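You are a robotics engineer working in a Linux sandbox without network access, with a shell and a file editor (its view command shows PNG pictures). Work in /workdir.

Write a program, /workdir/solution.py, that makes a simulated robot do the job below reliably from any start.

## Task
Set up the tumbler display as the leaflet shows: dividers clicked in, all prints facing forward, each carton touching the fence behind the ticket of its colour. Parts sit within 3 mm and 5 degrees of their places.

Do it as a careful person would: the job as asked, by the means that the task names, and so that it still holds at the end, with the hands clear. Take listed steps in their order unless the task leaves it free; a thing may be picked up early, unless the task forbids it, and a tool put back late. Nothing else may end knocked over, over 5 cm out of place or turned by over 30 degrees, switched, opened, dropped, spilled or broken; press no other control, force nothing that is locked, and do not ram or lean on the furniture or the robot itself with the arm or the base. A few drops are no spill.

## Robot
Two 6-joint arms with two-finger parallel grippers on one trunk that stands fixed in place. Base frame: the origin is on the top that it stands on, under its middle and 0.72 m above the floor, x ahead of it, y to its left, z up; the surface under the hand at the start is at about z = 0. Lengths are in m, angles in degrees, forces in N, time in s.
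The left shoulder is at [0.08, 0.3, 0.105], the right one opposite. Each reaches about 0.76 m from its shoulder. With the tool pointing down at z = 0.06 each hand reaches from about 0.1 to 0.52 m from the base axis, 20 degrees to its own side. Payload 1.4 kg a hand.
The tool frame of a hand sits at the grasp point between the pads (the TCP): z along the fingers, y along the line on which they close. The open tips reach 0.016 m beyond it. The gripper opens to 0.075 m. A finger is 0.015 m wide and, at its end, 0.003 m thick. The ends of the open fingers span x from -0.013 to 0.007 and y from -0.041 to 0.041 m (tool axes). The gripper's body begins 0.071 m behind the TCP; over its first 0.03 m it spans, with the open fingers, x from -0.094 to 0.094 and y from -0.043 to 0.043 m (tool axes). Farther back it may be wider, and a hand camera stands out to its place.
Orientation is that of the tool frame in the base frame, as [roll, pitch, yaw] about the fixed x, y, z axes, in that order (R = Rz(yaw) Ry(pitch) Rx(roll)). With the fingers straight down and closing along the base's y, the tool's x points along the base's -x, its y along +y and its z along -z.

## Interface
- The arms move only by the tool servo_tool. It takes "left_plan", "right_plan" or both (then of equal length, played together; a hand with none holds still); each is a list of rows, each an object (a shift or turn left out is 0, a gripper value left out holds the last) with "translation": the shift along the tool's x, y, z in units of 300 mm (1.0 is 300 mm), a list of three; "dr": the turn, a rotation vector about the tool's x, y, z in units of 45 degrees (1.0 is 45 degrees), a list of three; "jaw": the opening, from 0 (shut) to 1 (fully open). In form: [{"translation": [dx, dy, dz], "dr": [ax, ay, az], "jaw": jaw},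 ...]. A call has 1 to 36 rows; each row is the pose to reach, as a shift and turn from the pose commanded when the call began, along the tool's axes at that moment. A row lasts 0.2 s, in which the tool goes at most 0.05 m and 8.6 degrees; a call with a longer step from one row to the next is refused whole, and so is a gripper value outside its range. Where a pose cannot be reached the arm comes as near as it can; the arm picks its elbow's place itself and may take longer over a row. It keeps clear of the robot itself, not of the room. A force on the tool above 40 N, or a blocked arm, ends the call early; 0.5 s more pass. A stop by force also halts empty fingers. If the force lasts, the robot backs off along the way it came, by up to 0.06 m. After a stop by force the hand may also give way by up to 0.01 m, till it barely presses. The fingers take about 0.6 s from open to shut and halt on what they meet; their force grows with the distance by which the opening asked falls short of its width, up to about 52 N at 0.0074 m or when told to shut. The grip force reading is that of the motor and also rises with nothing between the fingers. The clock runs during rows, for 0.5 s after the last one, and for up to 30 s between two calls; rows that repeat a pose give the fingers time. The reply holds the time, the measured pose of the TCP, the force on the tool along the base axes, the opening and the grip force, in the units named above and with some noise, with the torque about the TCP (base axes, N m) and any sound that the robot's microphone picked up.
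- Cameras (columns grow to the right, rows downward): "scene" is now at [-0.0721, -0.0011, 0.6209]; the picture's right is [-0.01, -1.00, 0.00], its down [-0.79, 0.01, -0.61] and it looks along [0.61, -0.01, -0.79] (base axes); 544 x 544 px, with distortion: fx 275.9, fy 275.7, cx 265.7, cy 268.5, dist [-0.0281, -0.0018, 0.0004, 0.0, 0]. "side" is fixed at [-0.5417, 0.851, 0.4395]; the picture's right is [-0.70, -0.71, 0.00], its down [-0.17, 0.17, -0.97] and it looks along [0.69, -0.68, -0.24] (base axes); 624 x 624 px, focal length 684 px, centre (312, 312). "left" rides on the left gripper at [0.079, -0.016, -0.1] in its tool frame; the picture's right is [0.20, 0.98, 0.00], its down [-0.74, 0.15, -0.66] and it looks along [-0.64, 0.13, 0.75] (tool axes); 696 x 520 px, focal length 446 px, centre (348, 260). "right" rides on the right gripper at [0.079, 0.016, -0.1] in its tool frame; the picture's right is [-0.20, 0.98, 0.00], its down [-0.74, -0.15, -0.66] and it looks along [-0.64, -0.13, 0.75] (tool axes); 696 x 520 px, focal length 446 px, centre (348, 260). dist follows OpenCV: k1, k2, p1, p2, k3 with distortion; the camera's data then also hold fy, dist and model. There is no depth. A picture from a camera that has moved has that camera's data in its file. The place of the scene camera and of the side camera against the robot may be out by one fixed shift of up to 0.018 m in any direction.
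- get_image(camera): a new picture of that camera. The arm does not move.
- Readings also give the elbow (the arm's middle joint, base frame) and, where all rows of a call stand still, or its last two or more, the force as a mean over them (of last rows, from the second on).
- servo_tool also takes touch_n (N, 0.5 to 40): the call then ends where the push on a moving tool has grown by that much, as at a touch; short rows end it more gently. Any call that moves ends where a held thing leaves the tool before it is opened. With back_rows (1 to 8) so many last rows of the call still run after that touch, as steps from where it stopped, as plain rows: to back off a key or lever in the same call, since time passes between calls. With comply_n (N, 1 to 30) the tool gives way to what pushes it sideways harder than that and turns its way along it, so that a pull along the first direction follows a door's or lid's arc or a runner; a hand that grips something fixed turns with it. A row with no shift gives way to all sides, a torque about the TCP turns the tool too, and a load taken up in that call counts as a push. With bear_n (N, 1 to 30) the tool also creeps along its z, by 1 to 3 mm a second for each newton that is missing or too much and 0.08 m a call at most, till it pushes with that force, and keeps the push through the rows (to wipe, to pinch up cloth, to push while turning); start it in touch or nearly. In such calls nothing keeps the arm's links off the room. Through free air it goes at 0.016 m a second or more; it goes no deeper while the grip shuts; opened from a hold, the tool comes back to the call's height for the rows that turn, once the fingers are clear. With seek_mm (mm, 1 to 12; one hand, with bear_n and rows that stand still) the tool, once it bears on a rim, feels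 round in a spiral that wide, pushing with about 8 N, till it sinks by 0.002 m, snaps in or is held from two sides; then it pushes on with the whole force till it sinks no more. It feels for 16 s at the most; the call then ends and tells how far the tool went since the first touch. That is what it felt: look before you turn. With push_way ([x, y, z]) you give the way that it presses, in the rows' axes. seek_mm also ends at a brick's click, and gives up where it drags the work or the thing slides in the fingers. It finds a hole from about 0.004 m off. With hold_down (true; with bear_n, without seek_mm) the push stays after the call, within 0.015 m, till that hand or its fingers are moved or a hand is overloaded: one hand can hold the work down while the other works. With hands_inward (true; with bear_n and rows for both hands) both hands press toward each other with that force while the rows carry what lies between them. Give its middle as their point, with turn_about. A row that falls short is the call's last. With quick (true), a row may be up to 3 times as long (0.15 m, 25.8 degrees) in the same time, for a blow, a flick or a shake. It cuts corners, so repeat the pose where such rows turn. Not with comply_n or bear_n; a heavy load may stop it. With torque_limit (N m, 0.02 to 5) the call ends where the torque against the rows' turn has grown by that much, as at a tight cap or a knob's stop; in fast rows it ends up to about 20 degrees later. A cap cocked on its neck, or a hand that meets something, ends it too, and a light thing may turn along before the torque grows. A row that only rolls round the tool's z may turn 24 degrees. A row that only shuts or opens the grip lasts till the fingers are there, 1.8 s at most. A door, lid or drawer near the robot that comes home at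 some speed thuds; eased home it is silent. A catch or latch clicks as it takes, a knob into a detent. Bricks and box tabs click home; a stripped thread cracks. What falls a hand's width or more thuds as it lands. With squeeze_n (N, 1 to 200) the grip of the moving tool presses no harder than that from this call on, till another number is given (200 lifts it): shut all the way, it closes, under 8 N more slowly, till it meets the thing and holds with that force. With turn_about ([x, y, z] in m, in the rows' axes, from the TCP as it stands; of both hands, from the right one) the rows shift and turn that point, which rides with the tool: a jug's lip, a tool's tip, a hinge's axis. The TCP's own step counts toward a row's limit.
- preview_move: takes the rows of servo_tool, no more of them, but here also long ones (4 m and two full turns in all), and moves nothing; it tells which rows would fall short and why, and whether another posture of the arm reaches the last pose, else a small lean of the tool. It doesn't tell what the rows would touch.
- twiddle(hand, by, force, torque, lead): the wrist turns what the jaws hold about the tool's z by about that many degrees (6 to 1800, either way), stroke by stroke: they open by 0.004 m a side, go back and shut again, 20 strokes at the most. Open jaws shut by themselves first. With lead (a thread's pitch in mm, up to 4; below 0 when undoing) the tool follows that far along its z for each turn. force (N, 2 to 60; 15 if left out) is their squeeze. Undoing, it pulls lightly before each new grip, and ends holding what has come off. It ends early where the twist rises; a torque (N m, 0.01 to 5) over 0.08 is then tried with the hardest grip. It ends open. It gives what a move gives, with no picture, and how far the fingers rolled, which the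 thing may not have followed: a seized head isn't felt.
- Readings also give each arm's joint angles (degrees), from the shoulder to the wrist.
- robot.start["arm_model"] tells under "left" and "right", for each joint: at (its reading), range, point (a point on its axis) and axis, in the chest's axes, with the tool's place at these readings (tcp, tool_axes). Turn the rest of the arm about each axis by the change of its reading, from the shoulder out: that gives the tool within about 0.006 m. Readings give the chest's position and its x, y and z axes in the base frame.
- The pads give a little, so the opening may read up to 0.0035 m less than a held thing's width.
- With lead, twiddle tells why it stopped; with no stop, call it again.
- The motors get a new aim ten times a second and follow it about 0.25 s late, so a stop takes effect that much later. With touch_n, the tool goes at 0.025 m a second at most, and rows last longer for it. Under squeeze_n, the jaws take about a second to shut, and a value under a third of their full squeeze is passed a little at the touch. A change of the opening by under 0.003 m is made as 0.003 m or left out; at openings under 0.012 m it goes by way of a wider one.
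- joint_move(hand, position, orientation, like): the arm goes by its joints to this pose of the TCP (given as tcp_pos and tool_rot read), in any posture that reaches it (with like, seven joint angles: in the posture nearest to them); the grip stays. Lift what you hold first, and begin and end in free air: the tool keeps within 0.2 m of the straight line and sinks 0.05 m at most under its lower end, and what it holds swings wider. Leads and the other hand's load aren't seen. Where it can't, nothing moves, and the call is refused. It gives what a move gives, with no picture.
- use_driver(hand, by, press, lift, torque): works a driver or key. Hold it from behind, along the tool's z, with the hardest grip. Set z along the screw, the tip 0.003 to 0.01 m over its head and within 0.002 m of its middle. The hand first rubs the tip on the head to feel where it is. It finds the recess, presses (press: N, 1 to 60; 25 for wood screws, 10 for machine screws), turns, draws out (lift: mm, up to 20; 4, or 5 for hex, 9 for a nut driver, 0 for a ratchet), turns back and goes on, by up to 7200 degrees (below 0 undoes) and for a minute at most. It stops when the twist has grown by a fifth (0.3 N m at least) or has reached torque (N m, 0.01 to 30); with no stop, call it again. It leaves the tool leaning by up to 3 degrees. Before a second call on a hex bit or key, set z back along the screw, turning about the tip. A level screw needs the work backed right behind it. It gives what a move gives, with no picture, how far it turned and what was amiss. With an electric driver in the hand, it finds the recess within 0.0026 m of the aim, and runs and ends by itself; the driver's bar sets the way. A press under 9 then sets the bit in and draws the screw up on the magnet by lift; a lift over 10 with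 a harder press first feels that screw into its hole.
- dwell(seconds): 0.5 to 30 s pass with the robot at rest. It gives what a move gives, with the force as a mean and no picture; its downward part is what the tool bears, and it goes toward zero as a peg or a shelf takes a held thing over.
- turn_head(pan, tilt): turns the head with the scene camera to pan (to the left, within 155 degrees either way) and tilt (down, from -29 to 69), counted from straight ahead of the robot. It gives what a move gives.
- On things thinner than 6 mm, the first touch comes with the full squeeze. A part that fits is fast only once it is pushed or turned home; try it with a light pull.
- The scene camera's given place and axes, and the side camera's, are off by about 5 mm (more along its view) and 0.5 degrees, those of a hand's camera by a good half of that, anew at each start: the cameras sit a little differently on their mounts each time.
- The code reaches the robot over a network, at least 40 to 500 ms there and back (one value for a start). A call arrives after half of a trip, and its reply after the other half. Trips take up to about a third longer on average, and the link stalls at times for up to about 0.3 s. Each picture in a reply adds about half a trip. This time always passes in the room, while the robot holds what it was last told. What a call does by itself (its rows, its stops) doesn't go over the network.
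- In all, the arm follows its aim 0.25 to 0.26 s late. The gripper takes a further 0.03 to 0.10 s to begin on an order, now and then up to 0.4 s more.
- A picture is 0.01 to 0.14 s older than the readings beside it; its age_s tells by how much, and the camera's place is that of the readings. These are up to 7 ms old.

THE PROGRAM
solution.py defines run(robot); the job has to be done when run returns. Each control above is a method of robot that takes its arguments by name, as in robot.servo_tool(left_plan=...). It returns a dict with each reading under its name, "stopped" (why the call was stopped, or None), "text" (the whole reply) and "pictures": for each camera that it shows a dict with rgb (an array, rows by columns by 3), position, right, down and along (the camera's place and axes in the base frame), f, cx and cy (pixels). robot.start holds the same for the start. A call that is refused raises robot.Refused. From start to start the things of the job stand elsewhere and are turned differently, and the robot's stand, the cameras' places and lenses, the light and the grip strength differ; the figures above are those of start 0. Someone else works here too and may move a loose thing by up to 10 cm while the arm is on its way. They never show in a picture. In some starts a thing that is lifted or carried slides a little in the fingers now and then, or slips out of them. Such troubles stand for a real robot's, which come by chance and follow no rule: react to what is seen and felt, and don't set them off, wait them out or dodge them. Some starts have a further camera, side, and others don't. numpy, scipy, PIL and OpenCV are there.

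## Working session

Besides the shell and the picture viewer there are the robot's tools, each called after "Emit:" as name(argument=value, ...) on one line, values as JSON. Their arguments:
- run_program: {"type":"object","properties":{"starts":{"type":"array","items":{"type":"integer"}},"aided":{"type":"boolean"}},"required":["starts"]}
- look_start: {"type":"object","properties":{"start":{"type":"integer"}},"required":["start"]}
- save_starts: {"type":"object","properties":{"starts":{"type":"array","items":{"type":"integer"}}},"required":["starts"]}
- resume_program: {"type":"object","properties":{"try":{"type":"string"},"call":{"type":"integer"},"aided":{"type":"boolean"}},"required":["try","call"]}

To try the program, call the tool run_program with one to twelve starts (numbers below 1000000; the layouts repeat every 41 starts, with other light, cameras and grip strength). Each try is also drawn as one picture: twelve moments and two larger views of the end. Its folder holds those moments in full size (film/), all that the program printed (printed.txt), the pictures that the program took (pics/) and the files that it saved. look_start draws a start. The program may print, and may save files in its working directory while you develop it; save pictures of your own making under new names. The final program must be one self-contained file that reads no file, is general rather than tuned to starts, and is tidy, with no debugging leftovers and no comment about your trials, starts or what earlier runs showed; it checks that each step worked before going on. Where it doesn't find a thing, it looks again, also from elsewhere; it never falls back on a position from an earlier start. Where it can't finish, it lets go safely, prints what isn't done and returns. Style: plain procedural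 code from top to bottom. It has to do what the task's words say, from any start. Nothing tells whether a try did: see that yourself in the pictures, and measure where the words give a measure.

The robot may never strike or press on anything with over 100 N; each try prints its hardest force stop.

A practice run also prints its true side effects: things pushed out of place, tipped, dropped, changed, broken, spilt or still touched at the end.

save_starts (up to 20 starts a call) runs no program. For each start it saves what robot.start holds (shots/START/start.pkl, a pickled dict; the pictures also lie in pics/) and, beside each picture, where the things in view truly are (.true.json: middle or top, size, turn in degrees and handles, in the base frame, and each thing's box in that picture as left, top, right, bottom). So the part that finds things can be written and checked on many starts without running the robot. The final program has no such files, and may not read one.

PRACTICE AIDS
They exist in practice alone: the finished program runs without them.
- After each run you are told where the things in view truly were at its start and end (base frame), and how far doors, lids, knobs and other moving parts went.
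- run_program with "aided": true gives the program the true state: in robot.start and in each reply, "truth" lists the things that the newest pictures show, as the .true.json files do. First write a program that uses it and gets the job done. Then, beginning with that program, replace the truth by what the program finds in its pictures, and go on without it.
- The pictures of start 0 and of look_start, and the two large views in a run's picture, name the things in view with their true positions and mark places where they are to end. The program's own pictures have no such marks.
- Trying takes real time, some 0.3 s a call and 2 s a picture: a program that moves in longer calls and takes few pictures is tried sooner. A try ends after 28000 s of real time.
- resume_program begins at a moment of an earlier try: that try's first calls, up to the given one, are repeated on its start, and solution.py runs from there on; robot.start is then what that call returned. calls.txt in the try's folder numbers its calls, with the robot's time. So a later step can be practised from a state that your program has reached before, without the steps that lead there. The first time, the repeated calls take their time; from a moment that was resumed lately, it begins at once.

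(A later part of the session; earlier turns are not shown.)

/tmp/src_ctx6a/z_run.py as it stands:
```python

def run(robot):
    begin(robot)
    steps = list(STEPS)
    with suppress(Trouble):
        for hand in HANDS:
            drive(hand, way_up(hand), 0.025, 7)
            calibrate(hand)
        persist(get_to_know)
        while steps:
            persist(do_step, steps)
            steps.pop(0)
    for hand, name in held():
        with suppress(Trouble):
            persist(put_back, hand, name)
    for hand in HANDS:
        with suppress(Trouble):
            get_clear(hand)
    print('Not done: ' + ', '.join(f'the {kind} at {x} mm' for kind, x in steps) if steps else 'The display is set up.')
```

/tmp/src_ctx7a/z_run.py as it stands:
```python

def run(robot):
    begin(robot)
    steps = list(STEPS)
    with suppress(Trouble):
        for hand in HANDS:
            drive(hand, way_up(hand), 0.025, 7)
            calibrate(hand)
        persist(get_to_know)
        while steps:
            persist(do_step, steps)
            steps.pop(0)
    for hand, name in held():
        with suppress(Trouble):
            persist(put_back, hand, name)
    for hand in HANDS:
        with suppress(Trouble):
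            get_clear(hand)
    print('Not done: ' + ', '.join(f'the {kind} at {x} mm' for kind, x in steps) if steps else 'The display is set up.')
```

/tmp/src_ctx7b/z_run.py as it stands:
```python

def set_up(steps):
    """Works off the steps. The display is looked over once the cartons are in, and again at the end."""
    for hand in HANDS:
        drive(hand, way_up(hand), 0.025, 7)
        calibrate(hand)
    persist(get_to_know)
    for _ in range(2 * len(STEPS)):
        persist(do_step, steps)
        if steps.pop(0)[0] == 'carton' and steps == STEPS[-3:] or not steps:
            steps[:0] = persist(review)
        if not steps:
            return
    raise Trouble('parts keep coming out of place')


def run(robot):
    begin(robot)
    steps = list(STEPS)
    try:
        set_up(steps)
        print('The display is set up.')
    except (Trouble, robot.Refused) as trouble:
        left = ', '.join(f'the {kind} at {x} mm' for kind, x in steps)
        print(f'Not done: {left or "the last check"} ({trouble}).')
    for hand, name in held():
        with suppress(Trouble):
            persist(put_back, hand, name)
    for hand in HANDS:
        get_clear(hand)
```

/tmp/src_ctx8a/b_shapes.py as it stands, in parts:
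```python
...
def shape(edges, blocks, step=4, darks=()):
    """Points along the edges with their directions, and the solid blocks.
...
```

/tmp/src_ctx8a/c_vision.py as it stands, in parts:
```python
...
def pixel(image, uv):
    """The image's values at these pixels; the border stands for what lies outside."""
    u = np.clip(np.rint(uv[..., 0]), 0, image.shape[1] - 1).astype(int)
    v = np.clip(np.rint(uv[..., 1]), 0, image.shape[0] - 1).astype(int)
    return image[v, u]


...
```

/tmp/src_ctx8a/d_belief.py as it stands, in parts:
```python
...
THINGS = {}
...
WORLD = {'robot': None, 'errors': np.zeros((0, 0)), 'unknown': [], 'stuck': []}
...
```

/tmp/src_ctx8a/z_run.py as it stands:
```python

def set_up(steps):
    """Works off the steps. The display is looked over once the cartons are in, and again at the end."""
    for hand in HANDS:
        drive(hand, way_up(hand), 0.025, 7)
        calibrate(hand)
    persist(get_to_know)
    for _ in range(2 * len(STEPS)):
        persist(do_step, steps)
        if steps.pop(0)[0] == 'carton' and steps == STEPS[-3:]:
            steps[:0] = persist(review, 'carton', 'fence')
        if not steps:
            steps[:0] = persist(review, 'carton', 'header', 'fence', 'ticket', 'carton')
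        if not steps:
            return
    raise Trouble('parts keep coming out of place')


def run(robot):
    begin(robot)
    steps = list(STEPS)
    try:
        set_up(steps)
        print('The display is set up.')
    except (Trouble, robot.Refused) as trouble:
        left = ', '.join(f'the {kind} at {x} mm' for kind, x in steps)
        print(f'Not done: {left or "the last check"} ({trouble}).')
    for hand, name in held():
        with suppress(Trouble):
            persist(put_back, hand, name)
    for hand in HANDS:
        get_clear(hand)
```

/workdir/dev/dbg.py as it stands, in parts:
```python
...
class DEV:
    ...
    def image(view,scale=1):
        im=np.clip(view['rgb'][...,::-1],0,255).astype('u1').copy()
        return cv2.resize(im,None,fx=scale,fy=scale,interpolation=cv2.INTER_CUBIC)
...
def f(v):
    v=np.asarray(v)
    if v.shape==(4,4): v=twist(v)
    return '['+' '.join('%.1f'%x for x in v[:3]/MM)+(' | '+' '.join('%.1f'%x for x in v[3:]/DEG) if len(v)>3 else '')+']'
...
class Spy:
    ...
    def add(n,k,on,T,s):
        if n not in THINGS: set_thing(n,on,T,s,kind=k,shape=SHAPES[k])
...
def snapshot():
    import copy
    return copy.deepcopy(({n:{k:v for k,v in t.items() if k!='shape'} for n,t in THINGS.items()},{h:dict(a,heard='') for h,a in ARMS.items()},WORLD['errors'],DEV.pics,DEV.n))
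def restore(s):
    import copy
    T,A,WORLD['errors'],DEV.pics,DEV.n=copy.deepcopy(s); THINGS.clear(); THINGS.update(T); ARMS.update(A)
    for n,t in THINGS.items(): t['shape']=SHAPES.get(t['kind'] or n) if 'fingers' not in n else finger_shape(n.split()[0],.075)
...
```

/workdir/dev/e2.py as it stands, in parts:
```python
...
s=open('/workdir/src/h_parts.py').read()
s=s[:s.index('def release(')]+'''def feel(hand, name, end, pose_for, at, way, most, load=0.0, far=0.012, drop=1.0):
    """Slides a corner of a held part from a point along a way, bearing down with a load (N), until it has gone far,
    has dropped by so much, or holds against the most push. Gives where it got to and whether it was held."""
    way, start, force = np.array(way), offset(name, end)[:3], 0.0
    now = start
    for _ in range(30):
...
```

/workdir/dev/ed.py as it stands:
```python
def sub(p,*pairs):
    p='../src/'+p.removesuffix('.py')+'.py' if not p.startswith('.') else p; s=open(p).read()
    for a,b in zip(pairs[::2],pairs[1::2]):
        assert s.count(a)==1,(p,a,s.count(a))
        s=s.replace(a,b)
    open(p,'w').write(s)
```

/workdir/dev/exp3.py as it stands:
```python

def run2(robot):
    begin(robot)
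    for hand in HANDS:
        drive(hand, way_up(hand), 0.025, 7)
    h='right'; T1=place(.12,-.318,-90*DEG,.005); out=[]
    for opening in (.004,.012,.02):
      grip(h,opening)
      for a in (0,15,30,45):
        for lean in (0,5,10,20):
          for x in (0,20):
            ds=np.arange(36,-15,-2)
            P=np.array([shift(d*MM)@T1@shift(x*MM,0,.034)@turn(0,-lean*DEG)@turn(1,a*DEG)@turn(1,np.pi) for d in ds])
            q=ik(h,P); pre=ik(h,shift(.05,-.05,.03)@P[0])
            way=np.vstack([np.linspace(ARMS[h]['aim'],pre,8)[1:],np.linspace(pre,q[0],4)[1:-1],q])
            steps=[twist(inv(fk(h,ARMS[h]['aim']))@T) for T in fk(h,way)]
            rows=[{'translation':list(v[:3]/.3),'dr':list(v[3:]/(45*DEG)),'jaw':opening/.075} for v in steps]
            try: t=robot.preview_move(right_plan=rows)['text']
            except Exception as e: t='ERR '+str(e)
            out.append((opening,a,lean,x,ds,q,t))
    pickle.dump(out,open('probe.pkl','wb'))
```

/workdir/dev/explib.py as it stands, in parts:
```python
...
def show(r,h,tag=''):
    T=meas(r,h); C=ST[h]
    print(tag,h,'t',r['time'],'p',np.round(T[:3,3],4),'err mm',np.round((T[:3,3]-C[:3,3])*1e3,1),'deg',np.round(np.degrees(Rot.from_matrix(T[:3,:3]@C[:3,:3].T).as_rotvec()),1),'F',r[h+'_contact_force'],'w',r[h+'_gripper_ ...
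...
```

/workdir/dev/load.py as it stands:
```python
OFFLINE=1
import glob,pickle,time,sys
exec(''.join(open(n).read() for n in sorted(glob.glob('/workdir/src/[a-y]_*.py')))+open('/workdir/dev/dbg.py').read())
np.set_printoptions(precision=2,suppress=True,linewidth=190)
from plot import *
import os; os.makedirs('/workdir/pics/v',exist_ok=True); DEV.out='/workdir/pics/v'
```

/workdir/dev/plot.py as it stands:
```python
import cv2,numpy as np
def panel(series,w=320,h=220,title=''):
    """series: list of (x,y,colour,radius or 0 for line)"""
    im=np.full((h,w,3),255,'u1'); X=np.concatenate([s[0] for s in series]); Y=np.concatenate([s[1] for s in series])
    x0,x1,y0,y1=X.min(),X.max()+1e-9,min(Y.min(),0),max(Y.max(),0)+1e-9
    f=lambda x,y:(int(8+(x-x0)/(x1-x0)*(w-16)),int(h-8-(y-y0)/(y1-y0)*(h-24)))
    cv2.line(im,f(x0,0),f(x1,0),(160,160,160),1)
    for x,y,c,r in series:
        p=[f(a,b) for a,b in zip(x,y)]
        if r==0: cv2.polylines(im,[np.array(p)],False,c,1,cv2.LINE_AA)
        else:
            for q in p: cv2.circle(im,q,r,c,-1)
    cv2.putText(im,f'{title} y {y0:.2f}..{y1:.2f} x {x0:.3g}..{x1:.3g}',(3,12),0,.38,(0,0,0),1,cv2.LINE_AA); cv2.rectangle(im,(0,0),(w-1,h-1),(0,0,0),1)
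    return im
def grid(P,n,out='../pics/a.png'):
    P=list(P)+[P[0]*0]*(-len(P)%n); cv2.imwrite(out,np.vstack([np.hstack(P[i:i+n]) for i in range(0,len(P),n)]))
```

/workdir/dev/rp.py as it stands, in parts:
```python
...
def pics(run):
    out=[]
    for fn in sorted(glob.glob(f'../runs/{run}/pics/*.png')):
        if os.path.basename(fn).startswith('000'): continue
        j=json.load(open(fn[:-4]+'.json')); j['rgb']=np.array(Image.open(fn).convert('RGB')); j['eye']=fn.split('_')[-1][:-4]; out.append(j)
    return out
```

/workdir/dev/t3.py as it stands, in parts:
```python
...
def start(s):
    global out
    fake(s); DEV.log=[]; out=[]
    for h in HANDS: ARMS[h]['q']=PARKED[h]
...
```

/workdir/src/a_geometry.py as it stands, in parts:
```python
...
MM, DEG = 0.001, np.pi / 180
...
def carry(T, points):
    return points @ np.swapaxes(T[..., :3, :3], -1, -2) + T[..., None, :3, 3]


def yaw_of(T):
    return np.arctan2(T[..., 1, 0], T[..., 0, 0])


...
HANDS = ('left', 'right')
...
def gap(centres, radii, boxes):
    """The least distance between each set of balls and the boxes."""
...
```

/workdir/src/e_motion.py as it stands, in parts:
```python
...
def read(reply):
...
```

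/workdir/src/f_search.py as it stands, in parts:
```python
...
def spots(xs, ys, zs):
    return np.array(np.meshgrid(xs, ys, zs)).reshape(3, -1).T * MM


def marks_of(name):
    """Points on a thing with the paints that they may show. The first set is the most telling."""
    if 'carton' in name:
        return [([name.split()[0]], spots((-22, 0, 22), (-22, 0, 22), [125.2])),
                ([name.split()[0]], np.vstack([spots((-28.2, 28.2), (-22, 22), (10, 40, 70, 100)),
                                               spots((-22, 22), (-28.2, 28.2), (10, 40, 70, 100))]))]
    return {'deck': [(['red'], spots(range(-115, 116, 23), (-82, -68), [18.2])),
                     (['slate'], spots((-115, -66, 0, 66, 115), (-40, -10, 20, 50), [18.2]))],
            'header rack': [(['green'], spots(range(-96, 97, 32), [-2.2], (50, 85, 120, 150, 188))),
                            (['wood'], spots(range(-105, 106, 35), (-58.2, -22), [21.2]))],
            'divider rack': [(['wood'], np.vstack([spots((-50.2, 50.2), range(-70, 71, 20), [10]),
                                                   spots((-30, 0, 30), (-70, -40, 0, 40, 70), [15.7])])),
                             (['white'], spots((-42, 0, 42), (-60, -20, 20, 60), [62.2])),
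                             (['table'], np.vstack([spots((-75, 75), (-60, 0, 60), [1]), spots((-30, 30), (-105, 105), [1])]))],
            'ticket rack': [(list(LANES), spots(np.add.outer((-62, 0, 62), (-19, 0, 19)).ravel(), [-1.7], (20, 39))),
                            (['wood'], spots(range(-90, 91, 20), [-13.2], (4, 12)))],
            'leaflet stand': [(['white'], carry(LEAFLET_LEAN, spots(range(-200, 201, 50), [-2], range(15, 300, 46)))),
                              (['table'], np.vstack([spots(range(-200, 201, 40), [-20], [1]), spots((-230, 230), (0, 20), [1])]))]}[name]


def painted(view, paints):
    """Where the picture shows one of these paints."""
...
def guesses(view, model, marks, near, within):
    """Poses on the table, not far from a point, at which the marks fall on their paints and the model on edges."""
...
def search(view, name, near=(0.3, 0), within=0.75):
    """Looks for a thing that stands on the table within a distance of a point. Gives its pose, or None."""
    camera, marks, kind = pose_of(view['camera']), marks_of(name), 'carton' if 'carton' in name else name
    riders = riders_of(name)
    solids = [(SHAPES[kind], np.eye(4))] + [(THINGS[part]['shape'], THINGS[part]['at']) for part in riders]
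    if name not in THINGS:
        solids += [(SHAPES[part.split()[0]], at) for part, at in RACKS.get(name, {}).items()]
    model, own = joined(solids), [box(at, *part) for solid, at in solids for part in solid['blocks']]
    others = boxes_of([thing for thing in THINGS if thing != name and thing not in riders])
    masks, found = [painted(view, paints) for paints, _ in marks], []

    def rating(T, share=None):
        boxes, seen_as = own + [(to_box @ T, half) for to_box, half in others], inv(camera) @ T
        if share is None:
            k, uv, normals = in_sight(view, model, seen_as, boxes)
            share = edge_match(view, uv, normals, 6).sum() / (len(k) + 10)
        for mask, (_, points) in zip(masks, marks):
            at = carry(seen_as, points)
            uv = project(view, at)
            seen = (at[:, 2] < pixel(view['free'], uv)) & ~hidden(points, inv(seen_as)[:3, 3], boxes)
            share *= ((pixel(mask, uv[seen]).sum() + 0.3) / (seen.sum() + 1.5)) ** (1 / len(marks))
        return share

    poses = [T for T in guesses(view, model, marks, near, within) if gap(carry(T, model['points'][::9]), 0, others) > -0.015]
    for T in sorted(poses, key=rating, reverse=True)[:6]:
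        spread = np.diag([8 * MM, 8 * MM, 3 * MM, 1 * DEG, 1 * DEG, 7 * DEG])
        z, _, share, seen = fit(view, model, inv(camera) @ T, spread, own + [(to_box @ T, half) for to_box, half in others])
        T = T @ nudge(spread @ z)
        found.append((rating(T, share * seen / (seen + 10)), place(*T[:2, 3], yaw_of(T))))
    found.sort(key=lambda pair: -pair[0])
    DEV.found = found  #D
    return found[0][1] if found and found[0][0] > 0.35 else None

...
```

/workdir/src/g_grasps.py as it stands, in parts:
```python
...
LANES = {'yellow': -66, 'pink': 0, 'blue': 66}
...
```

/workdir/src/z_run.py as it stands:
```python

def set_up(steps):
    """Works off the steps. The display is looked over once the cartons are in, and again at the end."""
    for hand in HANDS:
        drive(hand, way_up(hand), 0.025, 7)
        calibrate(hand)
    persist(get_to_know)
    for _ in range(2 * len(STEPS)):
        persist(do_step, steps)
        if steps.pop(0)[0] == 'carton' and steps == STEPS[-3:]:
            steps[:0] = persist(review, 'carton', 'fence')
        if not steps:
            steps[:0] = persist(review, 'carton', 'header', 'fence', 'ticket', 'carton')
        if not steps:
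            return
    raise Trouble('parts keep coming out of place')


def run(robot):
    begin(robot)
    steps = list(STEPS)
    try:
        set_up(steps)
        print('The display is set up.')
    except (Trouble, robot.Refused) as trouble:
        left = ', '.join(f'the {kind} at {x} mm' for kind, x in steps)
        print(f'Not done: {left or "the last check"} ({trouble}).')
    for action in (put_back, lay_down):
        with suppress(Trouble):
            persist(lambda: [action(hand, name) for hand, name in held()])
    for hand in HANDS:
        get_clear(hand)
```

```bash
cd /workdir; cat src/c_vision.py; ls runs/039_start262/pics | head; cat runs/039_start262/pics/$(ls runs/039_start262/pics | grep json | sed -n 8p) | head -c 900; sed -n '1,50p' runs/039_start252/out.txt | cut -c1-150 | grep 'find\|watch'
```

```text
# ---------------------------------------------------------------- fitting shapes to pictures

WAYS = 8
FINGER_PARTS = [[(5, 0, 16), (6.3, 3, 16), (-7, 0, 16), (-7, 3, 16), (6.3, 7.5, -11), (6.3, 0, -11), (-29, 0, -11)],
                [(6.3, 7.5, -11), (6.3, 0, -11), (-29, 0, -11), (6.5, 29, -62), (6.5, 0, -62), (-70, 0, -62)]]


def make_view(picture):
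    """Prepares a picture: straightened, with the distance to the nearest edge of each direction
    and with the depth up to which each pixel has a free view."""
    rgb = np.ascontiguousarray(picture['rgb'], np.uint8)
    K = np.array([[picture['f'], 0, picture['cx']], [0, picture.get('fy', picture['f']), picture['cy']], [0, 0, 1]])
    clear = np.zeros(rgb.shape[:2], np.uint8)
    clear[4:-4, 4:-4] = 1
    if picture.get('dist') is not None:
        rgb, clear = (cv2.undistort(a, K, np.array(picture['dist'], float)) for a in (rgb, clear))
    smooth = cv2.GaussianBlur(rgb.astype(np.float32), (0, 0), 0.8)
    tone = np.sqrt(smooth + 12) * 0.2
    gx, gy = cv2.Sobel(tone, -1, 1, 0) / 4, cv2.Sobel(tone, -1, 0, 1) / 4
    best = (gx * gx + gy * gy).argmax(2)[..., None]
    gx, gy = (np.take_along_axis(g, best, 2)[..., 0] for g in (gx, gy))
    weak = max(0.03, 3.5 * np.median(np.hypot(gx, gy)))
    edge = cv2.Canny((gx * 4000).astype(np.int16), (gy * 4000).astype(np.int16), weak * 4000, weak * 6500,
                     L2gradient=True) > 0
    way = np.arctan2(gy, gx) * WAYS / np.pi
    far = [cv2.distanceTransform((~(edge & (np.abs((way - k + WAYS / 2) % WAYS - WAYS / 2) < 0.85))).astype(np.uint8),
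                                 cv2.DIST_L2, 3) for k in range(WAYS)]
    T = pose(np.c_[picture['right'], picture['down'], picture['along']], picture['position'])
    return {'rgb': smooth, 'tone': tone, 'far': np.stack(far), 'weak': weak, 'K': K, 'T': T,
            'free': clear * np.float32(9)}


def project(view, points):
    """Pixels of points that are given in the camera's frame."""
    return points[..., :2] / np.maximum(points[..., 2:], 0.005) * np.diag(view['K'])[:2] + view['K'][:2, 2]


def pixel(image, uv):
    """The image's values at these pixels; the border stands for what lies outside."""
    u = np.clip(np.rint(uv[..., 0]), 0, image.shape[1] - 1).astype(int)
    v = np.clip(np.rint(uv[..., 1]), 0, image.shape[0] - 1).astype(int)
    return image[v, u]


def mask_fingers(view, mount, width):
    mask = np.zeros(view['free'].shape, np.uint8)
    for part in FINGER_PARTS:
        for side in (-1, 1):
            corners = (np.array(part) * MM + (0, width / 2, 0)) * (1, side, 1)
            cv2.fillConvexPoly(mask, cv2.convexHull(project(view, carry(inv(mount), corners)).astype(np.int32)), 1)
    mask[455:] = 1
    view['free'][cv2.dilate(mask, np.ones((9, 9))) > 0] = 0


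def mask_balls(view, centres, radii):
    """Marks what lies behind these balls (in the camera's frame) as hidden."""
    depth = np.full_like(view['free'], 9)
    for k in np.argsort(-centres[:, 2]):
        if centres[k, 2] > 0.5 * norm(centres[k]):
            size = view['K'][0, 0] * (radii[k] + 0.004) * norm(centres[k]) / centres[k, 2] ** 2
            cv2.circle(depth, project(view, centres[k]).astype(int).tolist(), int(size) + 1, centres[k, 2], -1)
    view['free'] = np.minimum(view['free'], depth)


def hidden(points, eye, boxes):
    """Which of the points the boxes hide from the eye."""
    out = np.zeros(len(points), bool)
    for to_box, half in boxes:
        p = carry(to_box, points)
        ray = carry(to_box, eye[None]) - p + 1e-12
        a, b = (0.0001 - half - p) / ray, (half - 0.0001 - p) / ray
        enter, leave = np.minimum(a, b).max(1), np.maximum(a, b).min(1)
        out |= (enter < leave) & (leave > 0) & (enter < 1)
    return out


def small_moves(v):
    """Poses for many shifts v[:, :3] and rotation vectors v[:, 3:]."""
    T = shift(*v[:, :3].T)
    T[:, :3, :3] = Rotation.from_rotvec(v[:, 3:]).as_matrix()
    return T


def in_sight(view, model, T, boxes):
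    """The model's points that the camera can see with the thing at T, in its frame: which, where, and normals."""
    points = carry(T, model['points'])
    uv = project(view, points)
    along = project(view, points + model['ways'] @ T[:3, :3].T * MM) - uv
    normals = along[:, ::-1] * (1, -1) / (norm(along, axis=1)[:, None] + 1e-9)
    seen = (points[:, 2] > 0.02) & (points[:, 2] < pixel(view['free'], uv))
    seen &= norm(along, axis=1) * points[:, 2] > 0.135 * MM * view['K'][0, 0]
    seen[seen] = ~hidden(model['points'][seen], inv(T)[:3, 3], boxes)
    return np.flatnonzero(seen), uv[seen], normals[seen]


def edge_offsets(view, uv, normals, dark, reach):
    """How far along its normal each point lies from an edge in the picture, and whether there is one."""
    steps = np.arange(-reach - 1.5, reach + 1.6, 0.5)
    at = (uv[:, None] + steps[:, None] * normals[:, None]).astype(np.float32)
    side = (normals[:, None, ::-1] * (1.2, -1.2)).astype(np.float32)
    line = sum(cv2.remap(view['tone'], at + k * side, None, cv2.INTER_LINEAR, borderMode=cv2.BORDER_REPLICATE)
               for k in (-1, 0, 1)) / 3
    change = line[:, 4:] - line[:, :-4]
    strength = np.where(dark[:, None], -change.mean(2), np.sqrt((change ** 2).mean(2)))
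    steps, mid = steps[3:-3], strength[:, 1:-1]
    peak = (mid >= strength[:, :-2]) & (mid > strength[:, 2:]) & (mid > 0.6 * view['weak'])
    k = (peak * np.sqrt(np.abs(mid)) * np.exp(-(steps / reach) ** 2)).argmax(1)
    rows = np.arange(len(k))
    a, b, c = strength[rows, k], strength[rows, k + 1], strength[rows, k + 2]
    return steps[k] + np.clip(0.25 * (a - c) / (a - 2 * b + c - 1e-9), -0.5, 0.5), peak[rows, k]


def refine(view, model, T, spread, z, boxes):
    """Draws the model onto the edges near it. The pose is T moved by spread @ z, with z of unit variance."""
    info, share, count = np.eye(len(z)), 0.0, 0
    for reach in (5, 3.5, 2.5, 2):
        now = T @ nudge(spread @ z)
        k, uv, normals = in_sight(view, model, now, boxes)
        if len(k) < 8:
            return z, info, 0.0, 0
        offsets, found = edge_offsets(view, uv, normals, model['dark'][k], reach)
        tries = T @ small_moves((z + 0.001 * np.eye(len(z))) @ spread.T)
        J = ((project(view, carry(tries, model['points'][k])) - uv) * normals).sum(2).T / 0.001
        step = np.zeros(len(z))
        for _ in range(4):
            miss = offsets - J @ step
            weight = found / (1 + (miss * 4 / reach) ** 2) / (1 + len(k) / 150)
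            info = np.eye(len(z)) + J.T @ (J * weight[:, None])
            step = np.linalg.solve(info, J.T @ (weight * offsets) - z)
        z = z + step
        share, count = np.mean(found * np.exp(-(offsets - J @ step) ** 2 / 2)), len(k)
    return z, info, share, count


def fit(view, model, T, spread, boxes):
    """Finds a thing near the pose T in the camera's frame; the columns of spread are its likely errors.
    The boxes, in the thing's frame, may hide it. Gives z, its information, the share of the
    edge points that were found and their number."""
    n = spread.shape[1]
    k, uv, normals = in_sight(view, model, T, boxes)
    if len(k) < 8:
        return np.zeros(n), np.eye(n), 0.0, 0
    some = RANDOM.permutation(len(k))[:160]
    points = model['points'][k[some]].astype(np.float32)
    ways = np.rint(np.arctan2(normals[some, 1], normals[some, 0]) * WAYS / np.pi).astype(int) % WAYS
    J = (project(view, carry(T @ small_moves(0.01 * spread.T), points)) - uv[some]).reshape(n, -1) / 0.01
    sizes, axes = np.linalg.eigh(J @ J.T / len(some))
    sizes = np.sqrt(np.maximum(sizes, 1e-9))
    axes, sizes = axes[:, sizes > 0.5], sizes[sizes > 0.5]
    rows, columns = view['free'].shape
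    caution = 0.003 + 0.35 / len(k)
    far = np.where(view['free'] > carry(T, points)[:, 2].mean(), view['far'], -1).reshape(-1, columns)
    Z, blur = np.zeros((1, len(sizes))), max(sizes.max(initial=0), 2.0)
    scatter, many = np.full(len(sizes), 1.3), 3000 if blur > 8 else 600
    while blur > 2:
        blur = max(min(blur * 0.5, 16), 2)
        Z = np.vstack([Z, Z[RANDOM.integers(len(Z), size=many)] + RANDOM.normal(size=(many, len(sizes))) * scatter])
        at = project(view, carry((T @ small_moves(Z @ (spread @ axes).T)).astype(np.float32), points))
        at[..., 1] = np.clip(at[..., 1], 0, rows - 1) + ways * rows
        distance = pixel(far, at)
        score = np.where(distance < 0, 0.3, np.maximum(0, 1 - distance / (2 * blur))).mean(1) - caution * (Z * Z).sum(1)
        order = np.argsort(-score)[:300]
        kept = []
        for i in order:
            if len(kept) < 12 and all(norm((Z[i] - Z[j]) * sizes) > blur for j in kept):
                kept.append(i)
        Z, scatter, many = Z[kept], np.minimum(0.55 * blur / sizes, 0.7), 1200
    fits = [refine(view, model, T, spread, axes @ z, boxes) for z in Z[:4]]
    return max(fits, key=lambda f: f[2] * min(1, f[3] / len(k)) ** 0.5 - caution * f[0] @ f[0])


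def finger_shape(hand, width):
    """The edges of the two fingers that stand out against the room in the hand's camera, in the tool's frame."""
    edges = []
    for side in (-1, 1):
        lines = [((6.1, 3.4, 12.5), (6.3, 7, -8)), ((6.3, 8.9, -14.5), (6.5, 19, -39))]
        if side * SIDE[hand] * 0.01625 < width / 2 - 0.004:
            lines += [((2.8, 0, 16.1), (-4.9, 0, 16)), ((-9.7, 0.1, 12.5), (-38.9, 1.1, -23.2))]
        for k, line in enumerate(lines):
            line = (np.array(line) + (0, width / 2 / MM, 0)) * (1, side, 1)
            edges.append(line[::side if k > 1 else -side])
    return shape([], [], 1.5, edges)

000_left.json
000_left.png
000_right.json
000_right.png
000_scene.json
000_scene.png
000_side.json
000_side.png
002_left.json
002_left.png
{"position": [-0.0812, 0.0259, 0.6153], "right": [0.3126, -0.9499, 0.0], "down": [-0.7888, -0.2596, -0.5572], "along": [0.5293, 0.1742, -0.8304], "f": 304.2, "cx": 265.7, "cy": 268.5, "fy": 304.0, "dist": [-0.0281, -0.0018, 0.0004, 0.0, 0], "model": "radial", "age_s": 0.032}  find header rack [0.70 0.70 0.70] [325.2 202.3 0.0 | 0.0 0.0 -90.0]
  find leaflet stand [0.82 0.82 0.82] [447.6 -185.1 0.0 | -0.0 -0.0 -92.8]
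  find deck [0.79 0.79 0.78] [270.7 -95.8 0.0 | 0.0 0.0 -59.3]
  find divider rack [0.54 0.53 0.53] [150.5 179.6 0.0 | 0.0 0.0 -0.4]
  find yellow carton [0.43 0.43 0.43] [204.9 -379.0 0.0 | 0.0 0.0 20.5]
  find pink carton [0.60 0.60 0.58] [297.8 -405.4 0.0 | -0.0 -0.0 -174.7]
  find blue carton [0.70 0.70 0.70] [165.6 -298.3 0.0 | 0.0 0.0 -85.7]
  find ticket rack [0.10 0.09 0.08] False
  find ticket rack [0.36 0.34 0.34] [352.4 -563.7 0.0 | 0.0 0.0 -69.0]
    watch left ('deck',) 200 [1.03 1.12 1.15]
    watch right ('deck',) 200 [1.06 1.08 1.11]
    watch left ('divider rack',) 90 [1.74 1.75 1.81]
    watch left ('header rack',) 200 [1.62 1.62 1.63]
    watch right ('ticket rack',) 200 [2.20 2.23 2.45]
    watch left ('ticket rack',) 73 [4.59 5.34 6.66]
    watch right ('ticket 1', 'ticket rack') 181 [7.57 8.13 8.88]
```

```bash
cd /workdir/dev; cat > fr.py <<'E'
# offline replay of a run with the current sources:  R=Fake('039_start262'); run2(R) until it diverges
exec(open('load.py').read()); exec(open('rp.py').read()); exec(open('../src/z_run.py').read().replace('def run(','def run2('))
class Stop(BaseException): pass
class Fake:
    Refused=type('Refused',(Exception,),{})
    def __init__(s,run,until=1e9):
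        s.start=pickle.load(open(f'../shots/{run.split("start")[1]}/start.pkl','rb'))
        s.log=[x for x in pickle.load(open(f'../runs/{run}/log.pkl','rb'))]; s.until=until; s.n=0
        s.files=[fn for fn in sorted(glob.glob(f'../runs/{run}/pics/*.png'),key=lambda n:int(os.path.basename(n).split('_')[0])) if not os.path.basename(fn).startswith('000')]
    def servo_tool(s,**k): return s.log.pop(0)[-1]
    def turn_head(s,**k): return {}
    def get_image(s,camera):
        s.n+=1
        if s.n>s.until: raise Stop
        fn=s.files.pop(0); assert camera in fn,(camera,fn)
        j=json.load(open(fn[:-4]+'.json')); j['rgb']=np.array(Image.open(fn).convert('RGB'))
        return {'pictures':{camera:j}}
E
cat > an48.py <<'E'
exec(open('fr.py').read())
import copy
DEV.quiet=True; say=DEV.say; DEV.say=lambda *a:0
V=[]; _find=find
def find(view,name):
    if name=='ticket rack': V.append((view,snapshot()))
    _find(view,name)
for run,n in (('039_start262',10),('039_start252',5)):
    THINGS.clear(); WORLD['errors']=np.zeros((0,0)); globals()['RANDOM']=np.random.default_rng(1)
    try: run2(Fake(run,n))
    except (Stop,AssertionError) as e: print('stop',repr(e))
print(len(V)); pickle.dump(V,open('/tmp/V.pkl','wb'))
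E
time python3 an48.py
```

```text
Trouble: the arm did not get there
stop AssertionError(('scene', '../runs/039_start262/pics/020_left.png'))
stop Stop()
6
real	0m22.228s
user	0m24.047s
sys	0m1.093s
```

```bash
cd /workdir/dev; head -8 ../runs/039_start262/calls.txt | cut -c1-120; cat > fr.py <<'E'
# offline replay of a run with the current sources (moves are skipped, readings come from the log)
exec(open('load.py').read()); exec(open('rp.py').read()); exec(open('../src/z_run.py').read().replace('def run(','def run2('))
class Stop(BaseException): pass
class Fake:
    Refused=type('Refused',(Exception,),{})
    def __init__(s,run,until=1e9,first=0):
        try: s.start=pickle.load(open(f'../shots/{run.split("start")[1]}/start.pkl','rb'))
        except OSError: s.start=None
        log=pickle.load(open(f'../runs/{run}/log.pkl','rb')); s.until=until; s.n=0
        calls=[l for l in open(f'../runs/{run}/calls.txt') if l.split()[0].rstrip(':.').isdigit()]
        files=[fn for fn in sorted(glob.glob(f'../runs/{run}/pics/*.png'),key=lambda n:int(os.path.basename(n).split('_')[0])) if not os.path.basename(fn).startswith('000')]
        s.shots=[]; k=0; last=None
        for l in calls:
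            if 'servo_tool' in l: last=log[k][-1] if k<len(log) else last; k+=1
            if 'get_image' in l and len(s.shots)<len(files): s.shots.append((files[len(s.shots)],last))
        s.shots=s.shots[first:]
    def turn_head(s,**k): return {}
    def get_image(s,camera):
        s.n+=1
        if s.n>s.until: raise Stop
        fn,reply=s.shots.pop(0); assert camera in fn,(camera,fn)
        if reply: read(reply)
        j=json.load(open(fn[:-4]+'.json')); j['rgb']=np.array(Image.open(fn).convert('RGB'))
        return {'pictures':{camera:j}}
    def eye(s): return s.shots[0][0].split('_')[-1][:-4]
drive=travel=park=lambda *a,**k:None
watch=lambda hand,*a,**k:WORLD['robot'].eye()==hand
E
python3 - <<'E'
import re
s=open('an48.py').read().replace("def find(view,name):","nearer_first=lambda p:HANDS\ndef find(view,name):"); open('an48.py','w').write(s)
E
time python3 an48.py
```

```text
1 4.8 s servo_tool
2 5.0 s get_image
3 9.7 s servo_tool
4 9.8 s get_image
5 10.2 s get_image
6 18.0 s turn_head
7 18.1 s get_image
8 20.5 s turn_head
stop Stop()
stop AssertionError(('scene', '../runs/039_start252/pics/014_left.png'))
9
real	0m22.715s
user	0m24.145s
sys	0m1.218s
```

```bash
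cd /workdir/dev; python3 - <<'E'
from ed import sub
sub('f_search', """            'ticket rack': [(list(LANES), spots(np.add.outer((-62, 0, 62), (-19, 0, 19)).ravel(), [-1.7], (20, 39))),
                            (['wood'], spots(range(-90, 91, 20), [-13.2], (4, 12)))],
""", """            'ticket rack': [(list(LANES), np.vstack([spots(tickets, (-1.7, 1.7), (20, 39)), spots(tickets, [0], [43.2])])),
                            (['wood'], np.vstack([spots(range(-90, 91, 30), (-13.2, 13.2), [8]),
                                                  spots(range(-90, 91, 30), (-8, 8), [15.2])]))],
""",
"""    return {'deck': [(['red']""", """    tickets = np.add.outer((-62, 0, 62), (-19, 0, 19)).ravel()
    return {'deck': [(['red']""",
"Points on a thing with the paints that they may show.", "Points on a thing with the paints that they show, in equal shares.",
"masks, found = [painted(view, paints) for paints, _ in marks], []", "masks, found = [np.dstack([painted(view, [paint]) for paint in paints]) for paints, _ in marks], []",
"""            share *= ((pixel(mask, uv[seen]).sum() + 0.3) / (seen.sum() + 1.5)) ** (1 / len(marks))
""", """            hits = (pixel(mask, uv[seen]).sum(0) * mask.shape[2] + 0.3) / (seen.sum() + 1.5)
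            share *= np.minimum(hits, 1).prod() ** (1 / len(marks) / len(hits))
""",
"""    poses = [T for T in guesses(view, model, marks, near, within) if gap(carry(T, model['points'][::9]), 0, others) > -0.015]
""", """    poses = [T for T in guesses(view, model, marks, near, within) if gap(carry(T, model['points'][::9]), 0, others) > -0.015]
""")
E
cat > an49.py <<'E'
exec(open('load.py').read())
V=pickle.load(open('/tmp/V.pkl','rb'))
ims=[]
for view,snap in V:
    restore(snap); t=time.time()
    T=search(view,'ticket rack'); print(view['camera'],[(round(r,2),f(T)[1:16],round(yaw_of(T)/DEG)) for r,T in DEV.found[:4]],'%.1fs'%(time.time()-t))
    im=DEV.image(view); m=np.dstack([painted(view,['blue']),painted(view,['yellow']),painted(view,['pink'])]); w=painted(view,['wood'])
    ims.append(cv2.resize(np.vstack([im,(m*255+w[...,None]*90).clip(0,255).astype('u1')]),(500,800)))
cv2.imwrite('../pics/a.png',np.hstack([ims[k] for k in (2,6,7,8)]))
E
python3 an49.py
```

```text
scene camera [(np.float64(0.12), '394.3 -418.4 0.', 146), (np.float64(0.11), '408.0 -421.7 0.', 141), (np.float64(0.09), '406.2 -426.3 0.', 146), (np.float64(0.05), '437.7 -446.1 0.', 141)] 1.1s
scene camera [(np.float64(0.08), '417.9 -446.6 0.', -51), (np.float64(0.08), '410.2 -424.7 0.', -42), (np.float64(0.07), '399.8 -415.6 0.', -42), (np.float64(0.05), '414.7 -467.0 0.', 118)] 1.0s
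scene camera [(np.float64(0.1), '340.2 -393.8 0.', 154), (np.float64(0.09), '398.4 -413.0 0.', 145), (np.float64(0.01), '442.6 -445.0 0.', 147), (np.float64(0.0), '468.3 -201.3 0.', 70)] 0.7s
right camera [(np.float64(0.06), '38.3 -435.2 0.0', 161), (np.float64(0.03), '19.4 -444.0 0.0', 151), (np.float64(0.03), '136.7 -463.8 0.', -3), (np.float64(0.02), '159.7 -465.1 0.', -3)] 1.1s
left camera [] 0.0s
left camera [] 0.1s
right camera [(np.float64(0.43), '119.5 -383.2 0.', -90), (np.float64(0.43), '119.5 -382.7 0.', 90), (np.float64(0.43), '119.6 -385.8 0.', 90), (np.float64(0.43), '119.6 -384.9 0.', -90)] 1.4s
scene camera [(np.float64(0.14), '142.2 -353.7 0.', 47), (np.float64(0.09), '292.5 -431.6 0.', 170), (np.float64(0.06), '121.1 -372.2 0.', 72), (np.float64(0.06), '120.9 -372.9 0.', 72)] 0.8s
scene camera [(np.float64(0.09), '301.4 -462.5 0.', -62), (np.float64(0.05), '187.9 -418.4 0.', -60), (np.float64(0.04), '348.6 -552.9 0.', 111), (np.float64(0.02), '336.2 -521.8 0.', 111)] 0.9s
```

View /workdir/pics/a.png

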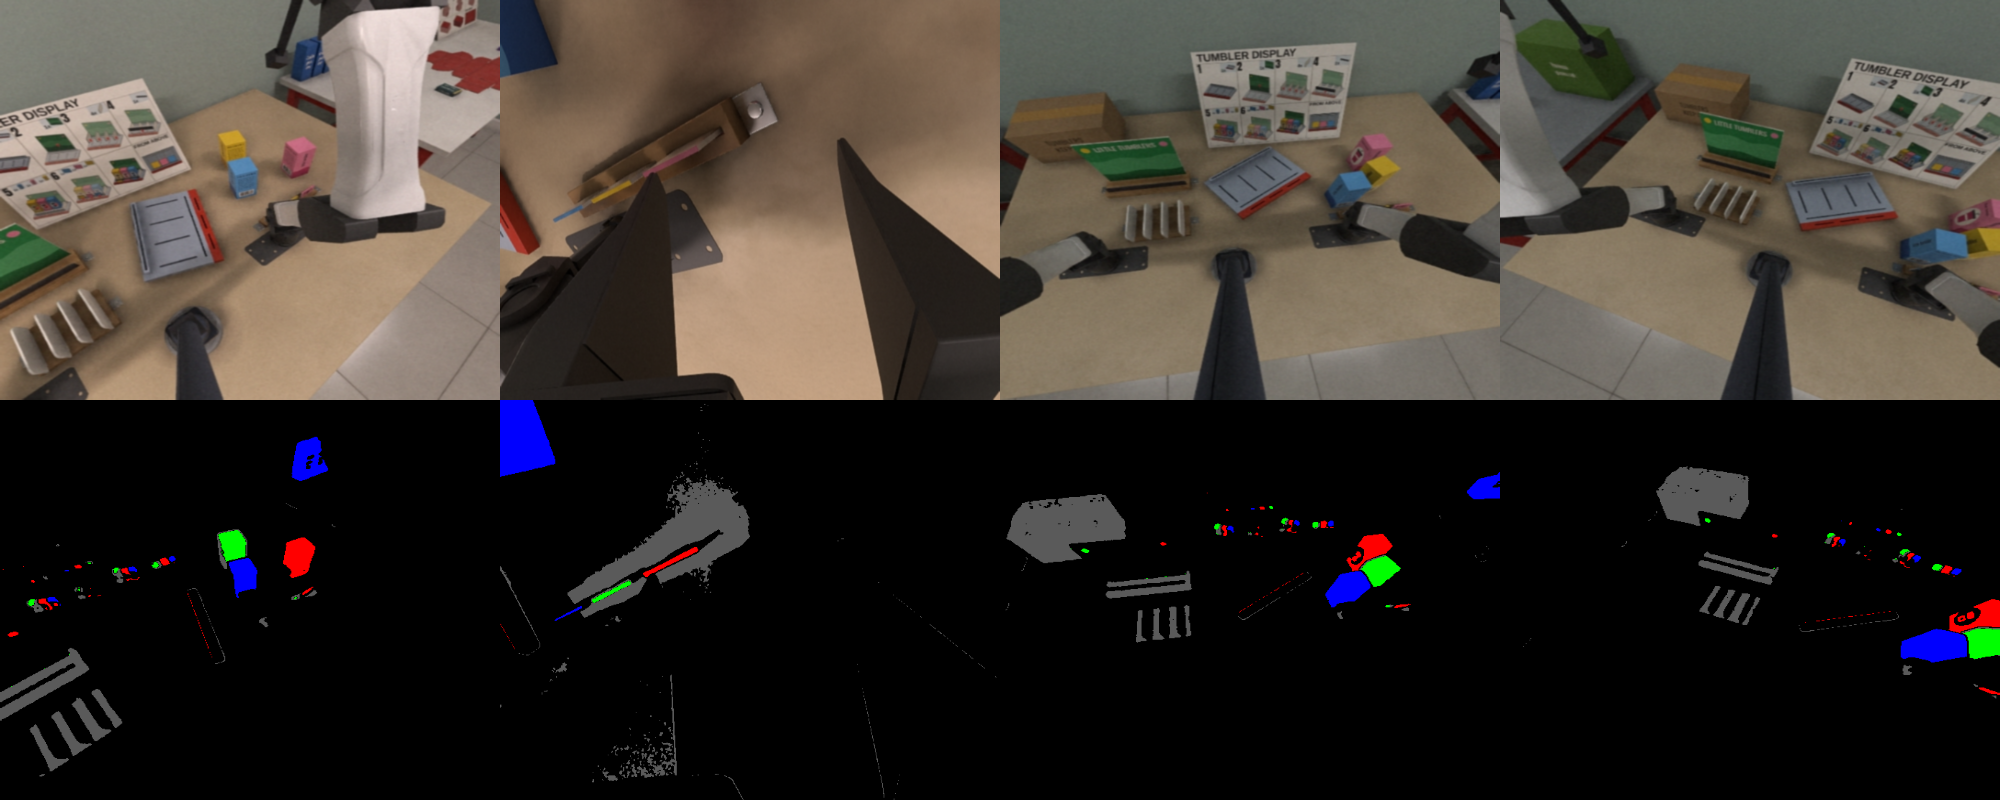

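```bash
cd /workdir/dev; cat > an50.py <<'E'
exec(open('fr.py').read())
DEV.quiet=True
def say(*a):
    if a[0]=='  find' and a[1]=='ticket rack': print('   new',*a[2:])
DEV.say=say
import re as _re
for run in sys.argv[1:]:
    THINGS.clear(); WORLD['errors']=np.zeros((0,0))
    R=Fake(run,3); s=int(run.split('start')[1])
    if R.start is None:
        R.start=pickle.load(open(f'../shots/{s%41}/start.pkl','rb'))
        for e in ('left','right','scene'):
            j=json.load(open(f'../runs/{run}/pics/000_{e}.json')); j['rgb']=np.array(Image.open(f'../runs/{run}/pics/000_{e}.png').convert('RGB')); R.start['pictures'][e]=j
    print(run,'old',[l.strip()[17:70] for l in open(f'../runs/{run}/out.txt') if 'find ticket' in l][:1],end='')
    try: run2(R)
    except (Stop,AssertionError) as e: pass
E
R=$(ls ../runs | grep '^03[4-69]'); python3 an50.py $(echo "$R" | sed -n '1~2p') > /tmp/a.txt 2>&1 & python3 an50.py $(echo "$R" | sed -n '2~2p') > /tmp/b.txt 2>&1; wait; cat /tmp/a.txt /tmp/b.txt | sed 's/ 0.0 | -*0.0 -*0.0//g'
```

```text
034_start263 old ['[0.42 0.35 0.33] [214.3 -536.0 -89.7]']   new [0.41 0.40 0.38] [215.9 -542.2 89.8]
035_start267 old ['[0.38 0.38 0.37] [249.6 -280.3 -90.3]']   new [0.38 0.38 0.37] [249.5 -279.9 -90.1]
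035_start269 old ['[0.50 0.48 0.48] [283.8 -283.1 -89.7]']   new [0.51 0.50 0.49] [282.8 -281.9 90.4]
035_start271 old ['[0.44 0.41 0.38] [219.9 -417.6 -90.2]']   new [0.40 0.40 0.38] [219.1 -415.3 -89.8]
036_start273 old ['[0.54 0.52 0.52] [257.7 -278.4 -89.6]']   new [0.52 0.52 0.50] [257.6 -278.3 90.3]
036_start275 old ['[0.43 0.42 0.40] [268.7 -271.6 -89.3]']   new [0.40 0.40 0.38] [266.6 -271.4 -89.3]
036_start277 old ['[0.57 0.54 0.45] [261.8 -269.5 -89.4]']   new [0.59 0.56 0.54] [261.4 -268.7 -89.3]
039_start252 old ['[0.10 0.09 0.08] False']   new [0.14 0.08 0.07] False
039_start278 old ['[0.35 0.35 0.34] [268.7 -535.2 -90.5]']   new [0.35 0.32 0.32] False
039_start280 old ['[0.22 0.19 0.19] False']   new [0.22 0.19 0.16] False
035_start266 old ['[0.60 0.58 0.57] [272.4 -392.9 -89.9]']   new [0.51 0.50 0.49] [274.3 -395.7 -90.0]
035_start268 old ['[0.42 0.42 0.41] [227.2 -468.7 -90.4]']   new [0.45 0.41 0.40] [226.6 -466.2 90.0]
035_start270 old ['[0.23 0.21 0.17] False']   new [0.20 0.19 0.16] False
036_start272 old ['[0.48 0.48 0.42] [283.0 -277.9 -90.2]']   new [0.44 0.43 0.43] [282.9 -278.6 89.5]
036_start274 old ['[0.60 0.59 0.54] [272.6 -260.3 -89.4]']   new [0.58 0.58 0.57] [272.3 -260.1 90.6]
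036_start276 old ['[0.39 0.36 0.35] [266.4 -368.6 -90.5]']   new [0.35 0.35 0.34] [265.7 -366.7 -90.3]
039_start251 old ['[0.68 0.67 0.63] [257.2 -187.2 -90.0]']   new [0.56 0.56 0.56] [256.6 -186.4 90.2]
039_start262 old ['[0.12 0.07 0.07] False']   new [0.15 0.08 0.06] False
039_start279 old ['[0.52 0.50 0.50] [291.2 -267.5 -89.5]']   new [0.48 0.48 0.47] [290.2 -266.5 -89.3]
```

```bash
cd /workdir/runs; grep -h '~ ok\|~ MISS' 03[0-9]*/out.txt 029*/out.txt -H | sed 's/\/out.txt: */ /' | awk '{print}' | cut -c1-120 | grep -v 'MISS 0.00' | head -120
```

```text
031_start258 v193 right blue carton~ ok 0.98/78 z=2.5 [2.6 -10.0 1.5 | -5.6 -1.4 0.1]
031_start259 v152 left  yellow carton~ ok 0.92/85 z=0.9 [-0.9 1.5 0.4 | 0.8 0.4 0.3]
031_start259 v278 right ticket 1~ ok 0.98/46 z=0.5 [-1.4 -0.2 2.2 | -0.2 0.4 0.1]
031_start260 v270 left  ticket 1~ ok 0.75/48 z=1.3 [6.3 0.0 -6.8 | -0.1 2.5 -0.2]
031_start264 v173 left  pink carton~ ok 0.86/166 z=0.9 [-6.3 -0.1 -0.5 | 0.1 0.5 -0.3]
031_start264 v176 left  pink carton~ ok 0.89/166 z=0.6 [-4.0 -0.2 -0.0 | 0.2 1.4 0.2]
031_start264 v179 left  pink carton~ ok 0.89/143 z=0.6 [-2.2 -0.2 1.3 | 0.1 1.3 0.2]
031_start264 v182 left  pink carton~ ok 0.91/101 z=1.0 [-2.8 0.1 1.1 | 0.2 1.2 0.5]
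031_start265 v242 left  divider 1~ ok 0.92/104 z=0.7 [1.7 -0.5 -2.4 | -0.2 -3.8 0.0]
035_start267 v190 scene blue carton~ ok 0.87/105 z=2.6 [17.6 10.0 17.0 | 0.8 -4.5 0.1]
035_start269 v102 right divider 1~ ok 0.91/88 z=1.1 [2.2 0.3 -7.3 | 0.4 -2.8 -0.2]
035_start269 v197 scene pink carton~ ok 0.86/184 z=1.4 [-6.6 -6.7 2.1 | -3.4 1.0 -0.6]
035_start270 v220 left  blue carton~ ok 0.89/113 z=0.7 [-2.3 0.5 1.0 | 0.4 0.6 -0.0]
035_start271 v182 right pink carton~ ok 0.94/67 z=0.7 [6.2 -0.2 -1.7 | -0.2 -2.8 0.0]
035_start271 v280 right ticket 2~ ok 0.91/49 z=0.8 [5.2 0.1 3.9 | 0.1 -2.9 -0.1]
036_start275 v91 scene header~ ok 0.86/223 z=0.7 [-1.0 0.1 -3.5 | -0.0 0.6 -0.2]
036_start276 v114 left  fence~ ok 0.96/36 z=1.9 [0.1 -0.9 -0.4 | -1.0 0.4 -0.1]
039_start251 v236 right yellow carton~ ok 0.92/168 z=1.8 [-2.4 -4.8 -4.8 | 0.8 -0.6 0.3]
039_start251 v240 left  yellow carton~ ok 0.96/72 z=1.1 [-0.7 3.2 6.5 | -0.7 0.4 0.0]
039_start251 v243 right yellow carton~ ok 0.91/118 z=1.3 [-0.7 -4.1 -2.4 | 0.2 -0.2 0.5]
039_start251 v281 left  pink carton~ ok 0.96/44 z=2.4 [25.8 0.1 6.4 | 0.0 -15.6 0.0]
039_start251 v284 left  pink carton~ ok 0.96/43 z=2.8 [28.4 0.6 8.2 | 0.3 -17.6 0.0]
039_start251 v287 left  pink carton~ ok 0.74/41 z=4.3 [46.7 -0.3 11.8 | -0.1 -27.8 0.4]
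039_start251 v291 left  pink carton~ ok 0.98/54 z=0.6 [2.1 -0.0 2.2 | -0.2 -0.1 -0.2]
039_start252 v173 left  fence~ ok 0.88/34 z=1.5 [-1.0 0.1 -17.3 | 0.1 1.5 0.2]
039_start252 v198 right yellow carton~ ok 0.93/81 z=2.4 [-1.2 0.2 -21.4 | 0.1 0.3 -0.4]
039_start252 v202 right yellow carton~ MISS 0.49/74 z=1.6 [0.5 -27.7 1.4 | -11.2 0.0 0.3]
039_start262 v201 left  yellow carton~ ok 0.89/175 z=0.8 [-0.1 4.8 -0.5 | 1.1 -0.1 -0.3]
039_start262 v204 left  yellow carton~ ok 0.84/164 z=1.0 [0.4 3.1 1.4 | 0.4 -0.5 0.0]
039_start262 v260 left  blue carton~ ok 0.95/193 z=0.9 [7.4 0.1 3.2 | 0.4 -3.1 -0.3]
039_start262 v274 left  blue carton~ ok 0.96/147 z=0.6 [-4.3 0.6 -0.4 | 0.2 1.9 -0.1]
039_start262 v292 right blue carton~ ok 0.89/35 z=0.5 [0.4 0.1 2.3 | 0.1 0.6 0.2]
039_start278 v121 right divider 2~ ok 0.85/59 z=0.7 [-1.3 0.1 -3.9 | 0.1 3.8 -0.1]
039_start278 v148 right divider 4~ ok 0.80/61 z=0.6 [1.0 0.1 -4.1 | 0.1 1.5 0.0]
039_start278 v165 right blue carton~ ok 0.93/75 z=0.6 [0.3 3.4 -4.3 | 1.5 -0.2 0.0]
039_start278 v193 right pink carton~ ok 0.90/69 z=1.0 [-0.7 -0.7 -6.4 | -1.4 0.4 0.1]
039_start279 v51 scene header~ ok 0.83/245 z=0.7 [3.4 0.7 -0.9 | 0.2 0.4 -0.1]
039_start280 v523 left  ticket 1~ ok 0.88/24 z=0.9 [4.2 0.0 -3.4 | -0.1 2.7 -0.0]
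029_start247 v133 right divider 3~ ok 0.94/85 z=0.4 [0.6 0.1 1.6 | 0.2 0.2 0.0]
029_start254 v149 left  pink carton~ ok 0.88/143 z=0.8 [0.3 0.9 2.0 | 0.4 0.1 -0.0]
029_start257 v100 right divider 2~ ok 0.93/58 z=0.6 [0.1 0.0 -4.3 | -0.1 1.2 0.1]
029_start257 v112 right divider 1~ ok 0.93/64 z=0.8 [3.7 0.1 -4.1 | -0.0 1.6 0.1]
029_start257 v136 left  fence~ ok 0.72/135 z=1.1 [2.2 0.4 -6.4 | 0.4 -6.1 -0.1]
029_start257 v156 right yellow carton~ ok 0.93/75 z=1.2 [-2.0 0.9 -5.4 | 0.6 0.7 0.1]
029_start257 v173 right pink carton~ ok 0.97/77 z=1.1 [0.8 -6.1 -5.1 | -3.8 -0.4 -0.1]
029_start257 v223 right pink carton~ MISS 0.46/43 z=2.5 [-28.7 0.8 13.2 | 0.2 9.2 -0.5]
029_start257 v225 scene pink carton~ ok 0.82/79 z=2.3 [-17.2 -6.0 11.2 | -0.6 11.3 -0.2]
029_start257 v226 right pink carton~ ok 0.94/45 z=2.9 [-38.6 0.3 10.3 | -0.0 22.2 -0.1]
029_start257 v228 right pink carton~ ok 0.89/25 z=3.3 [-40.6 1.3 1.4 | 0.8 21.4 -0.1]
```

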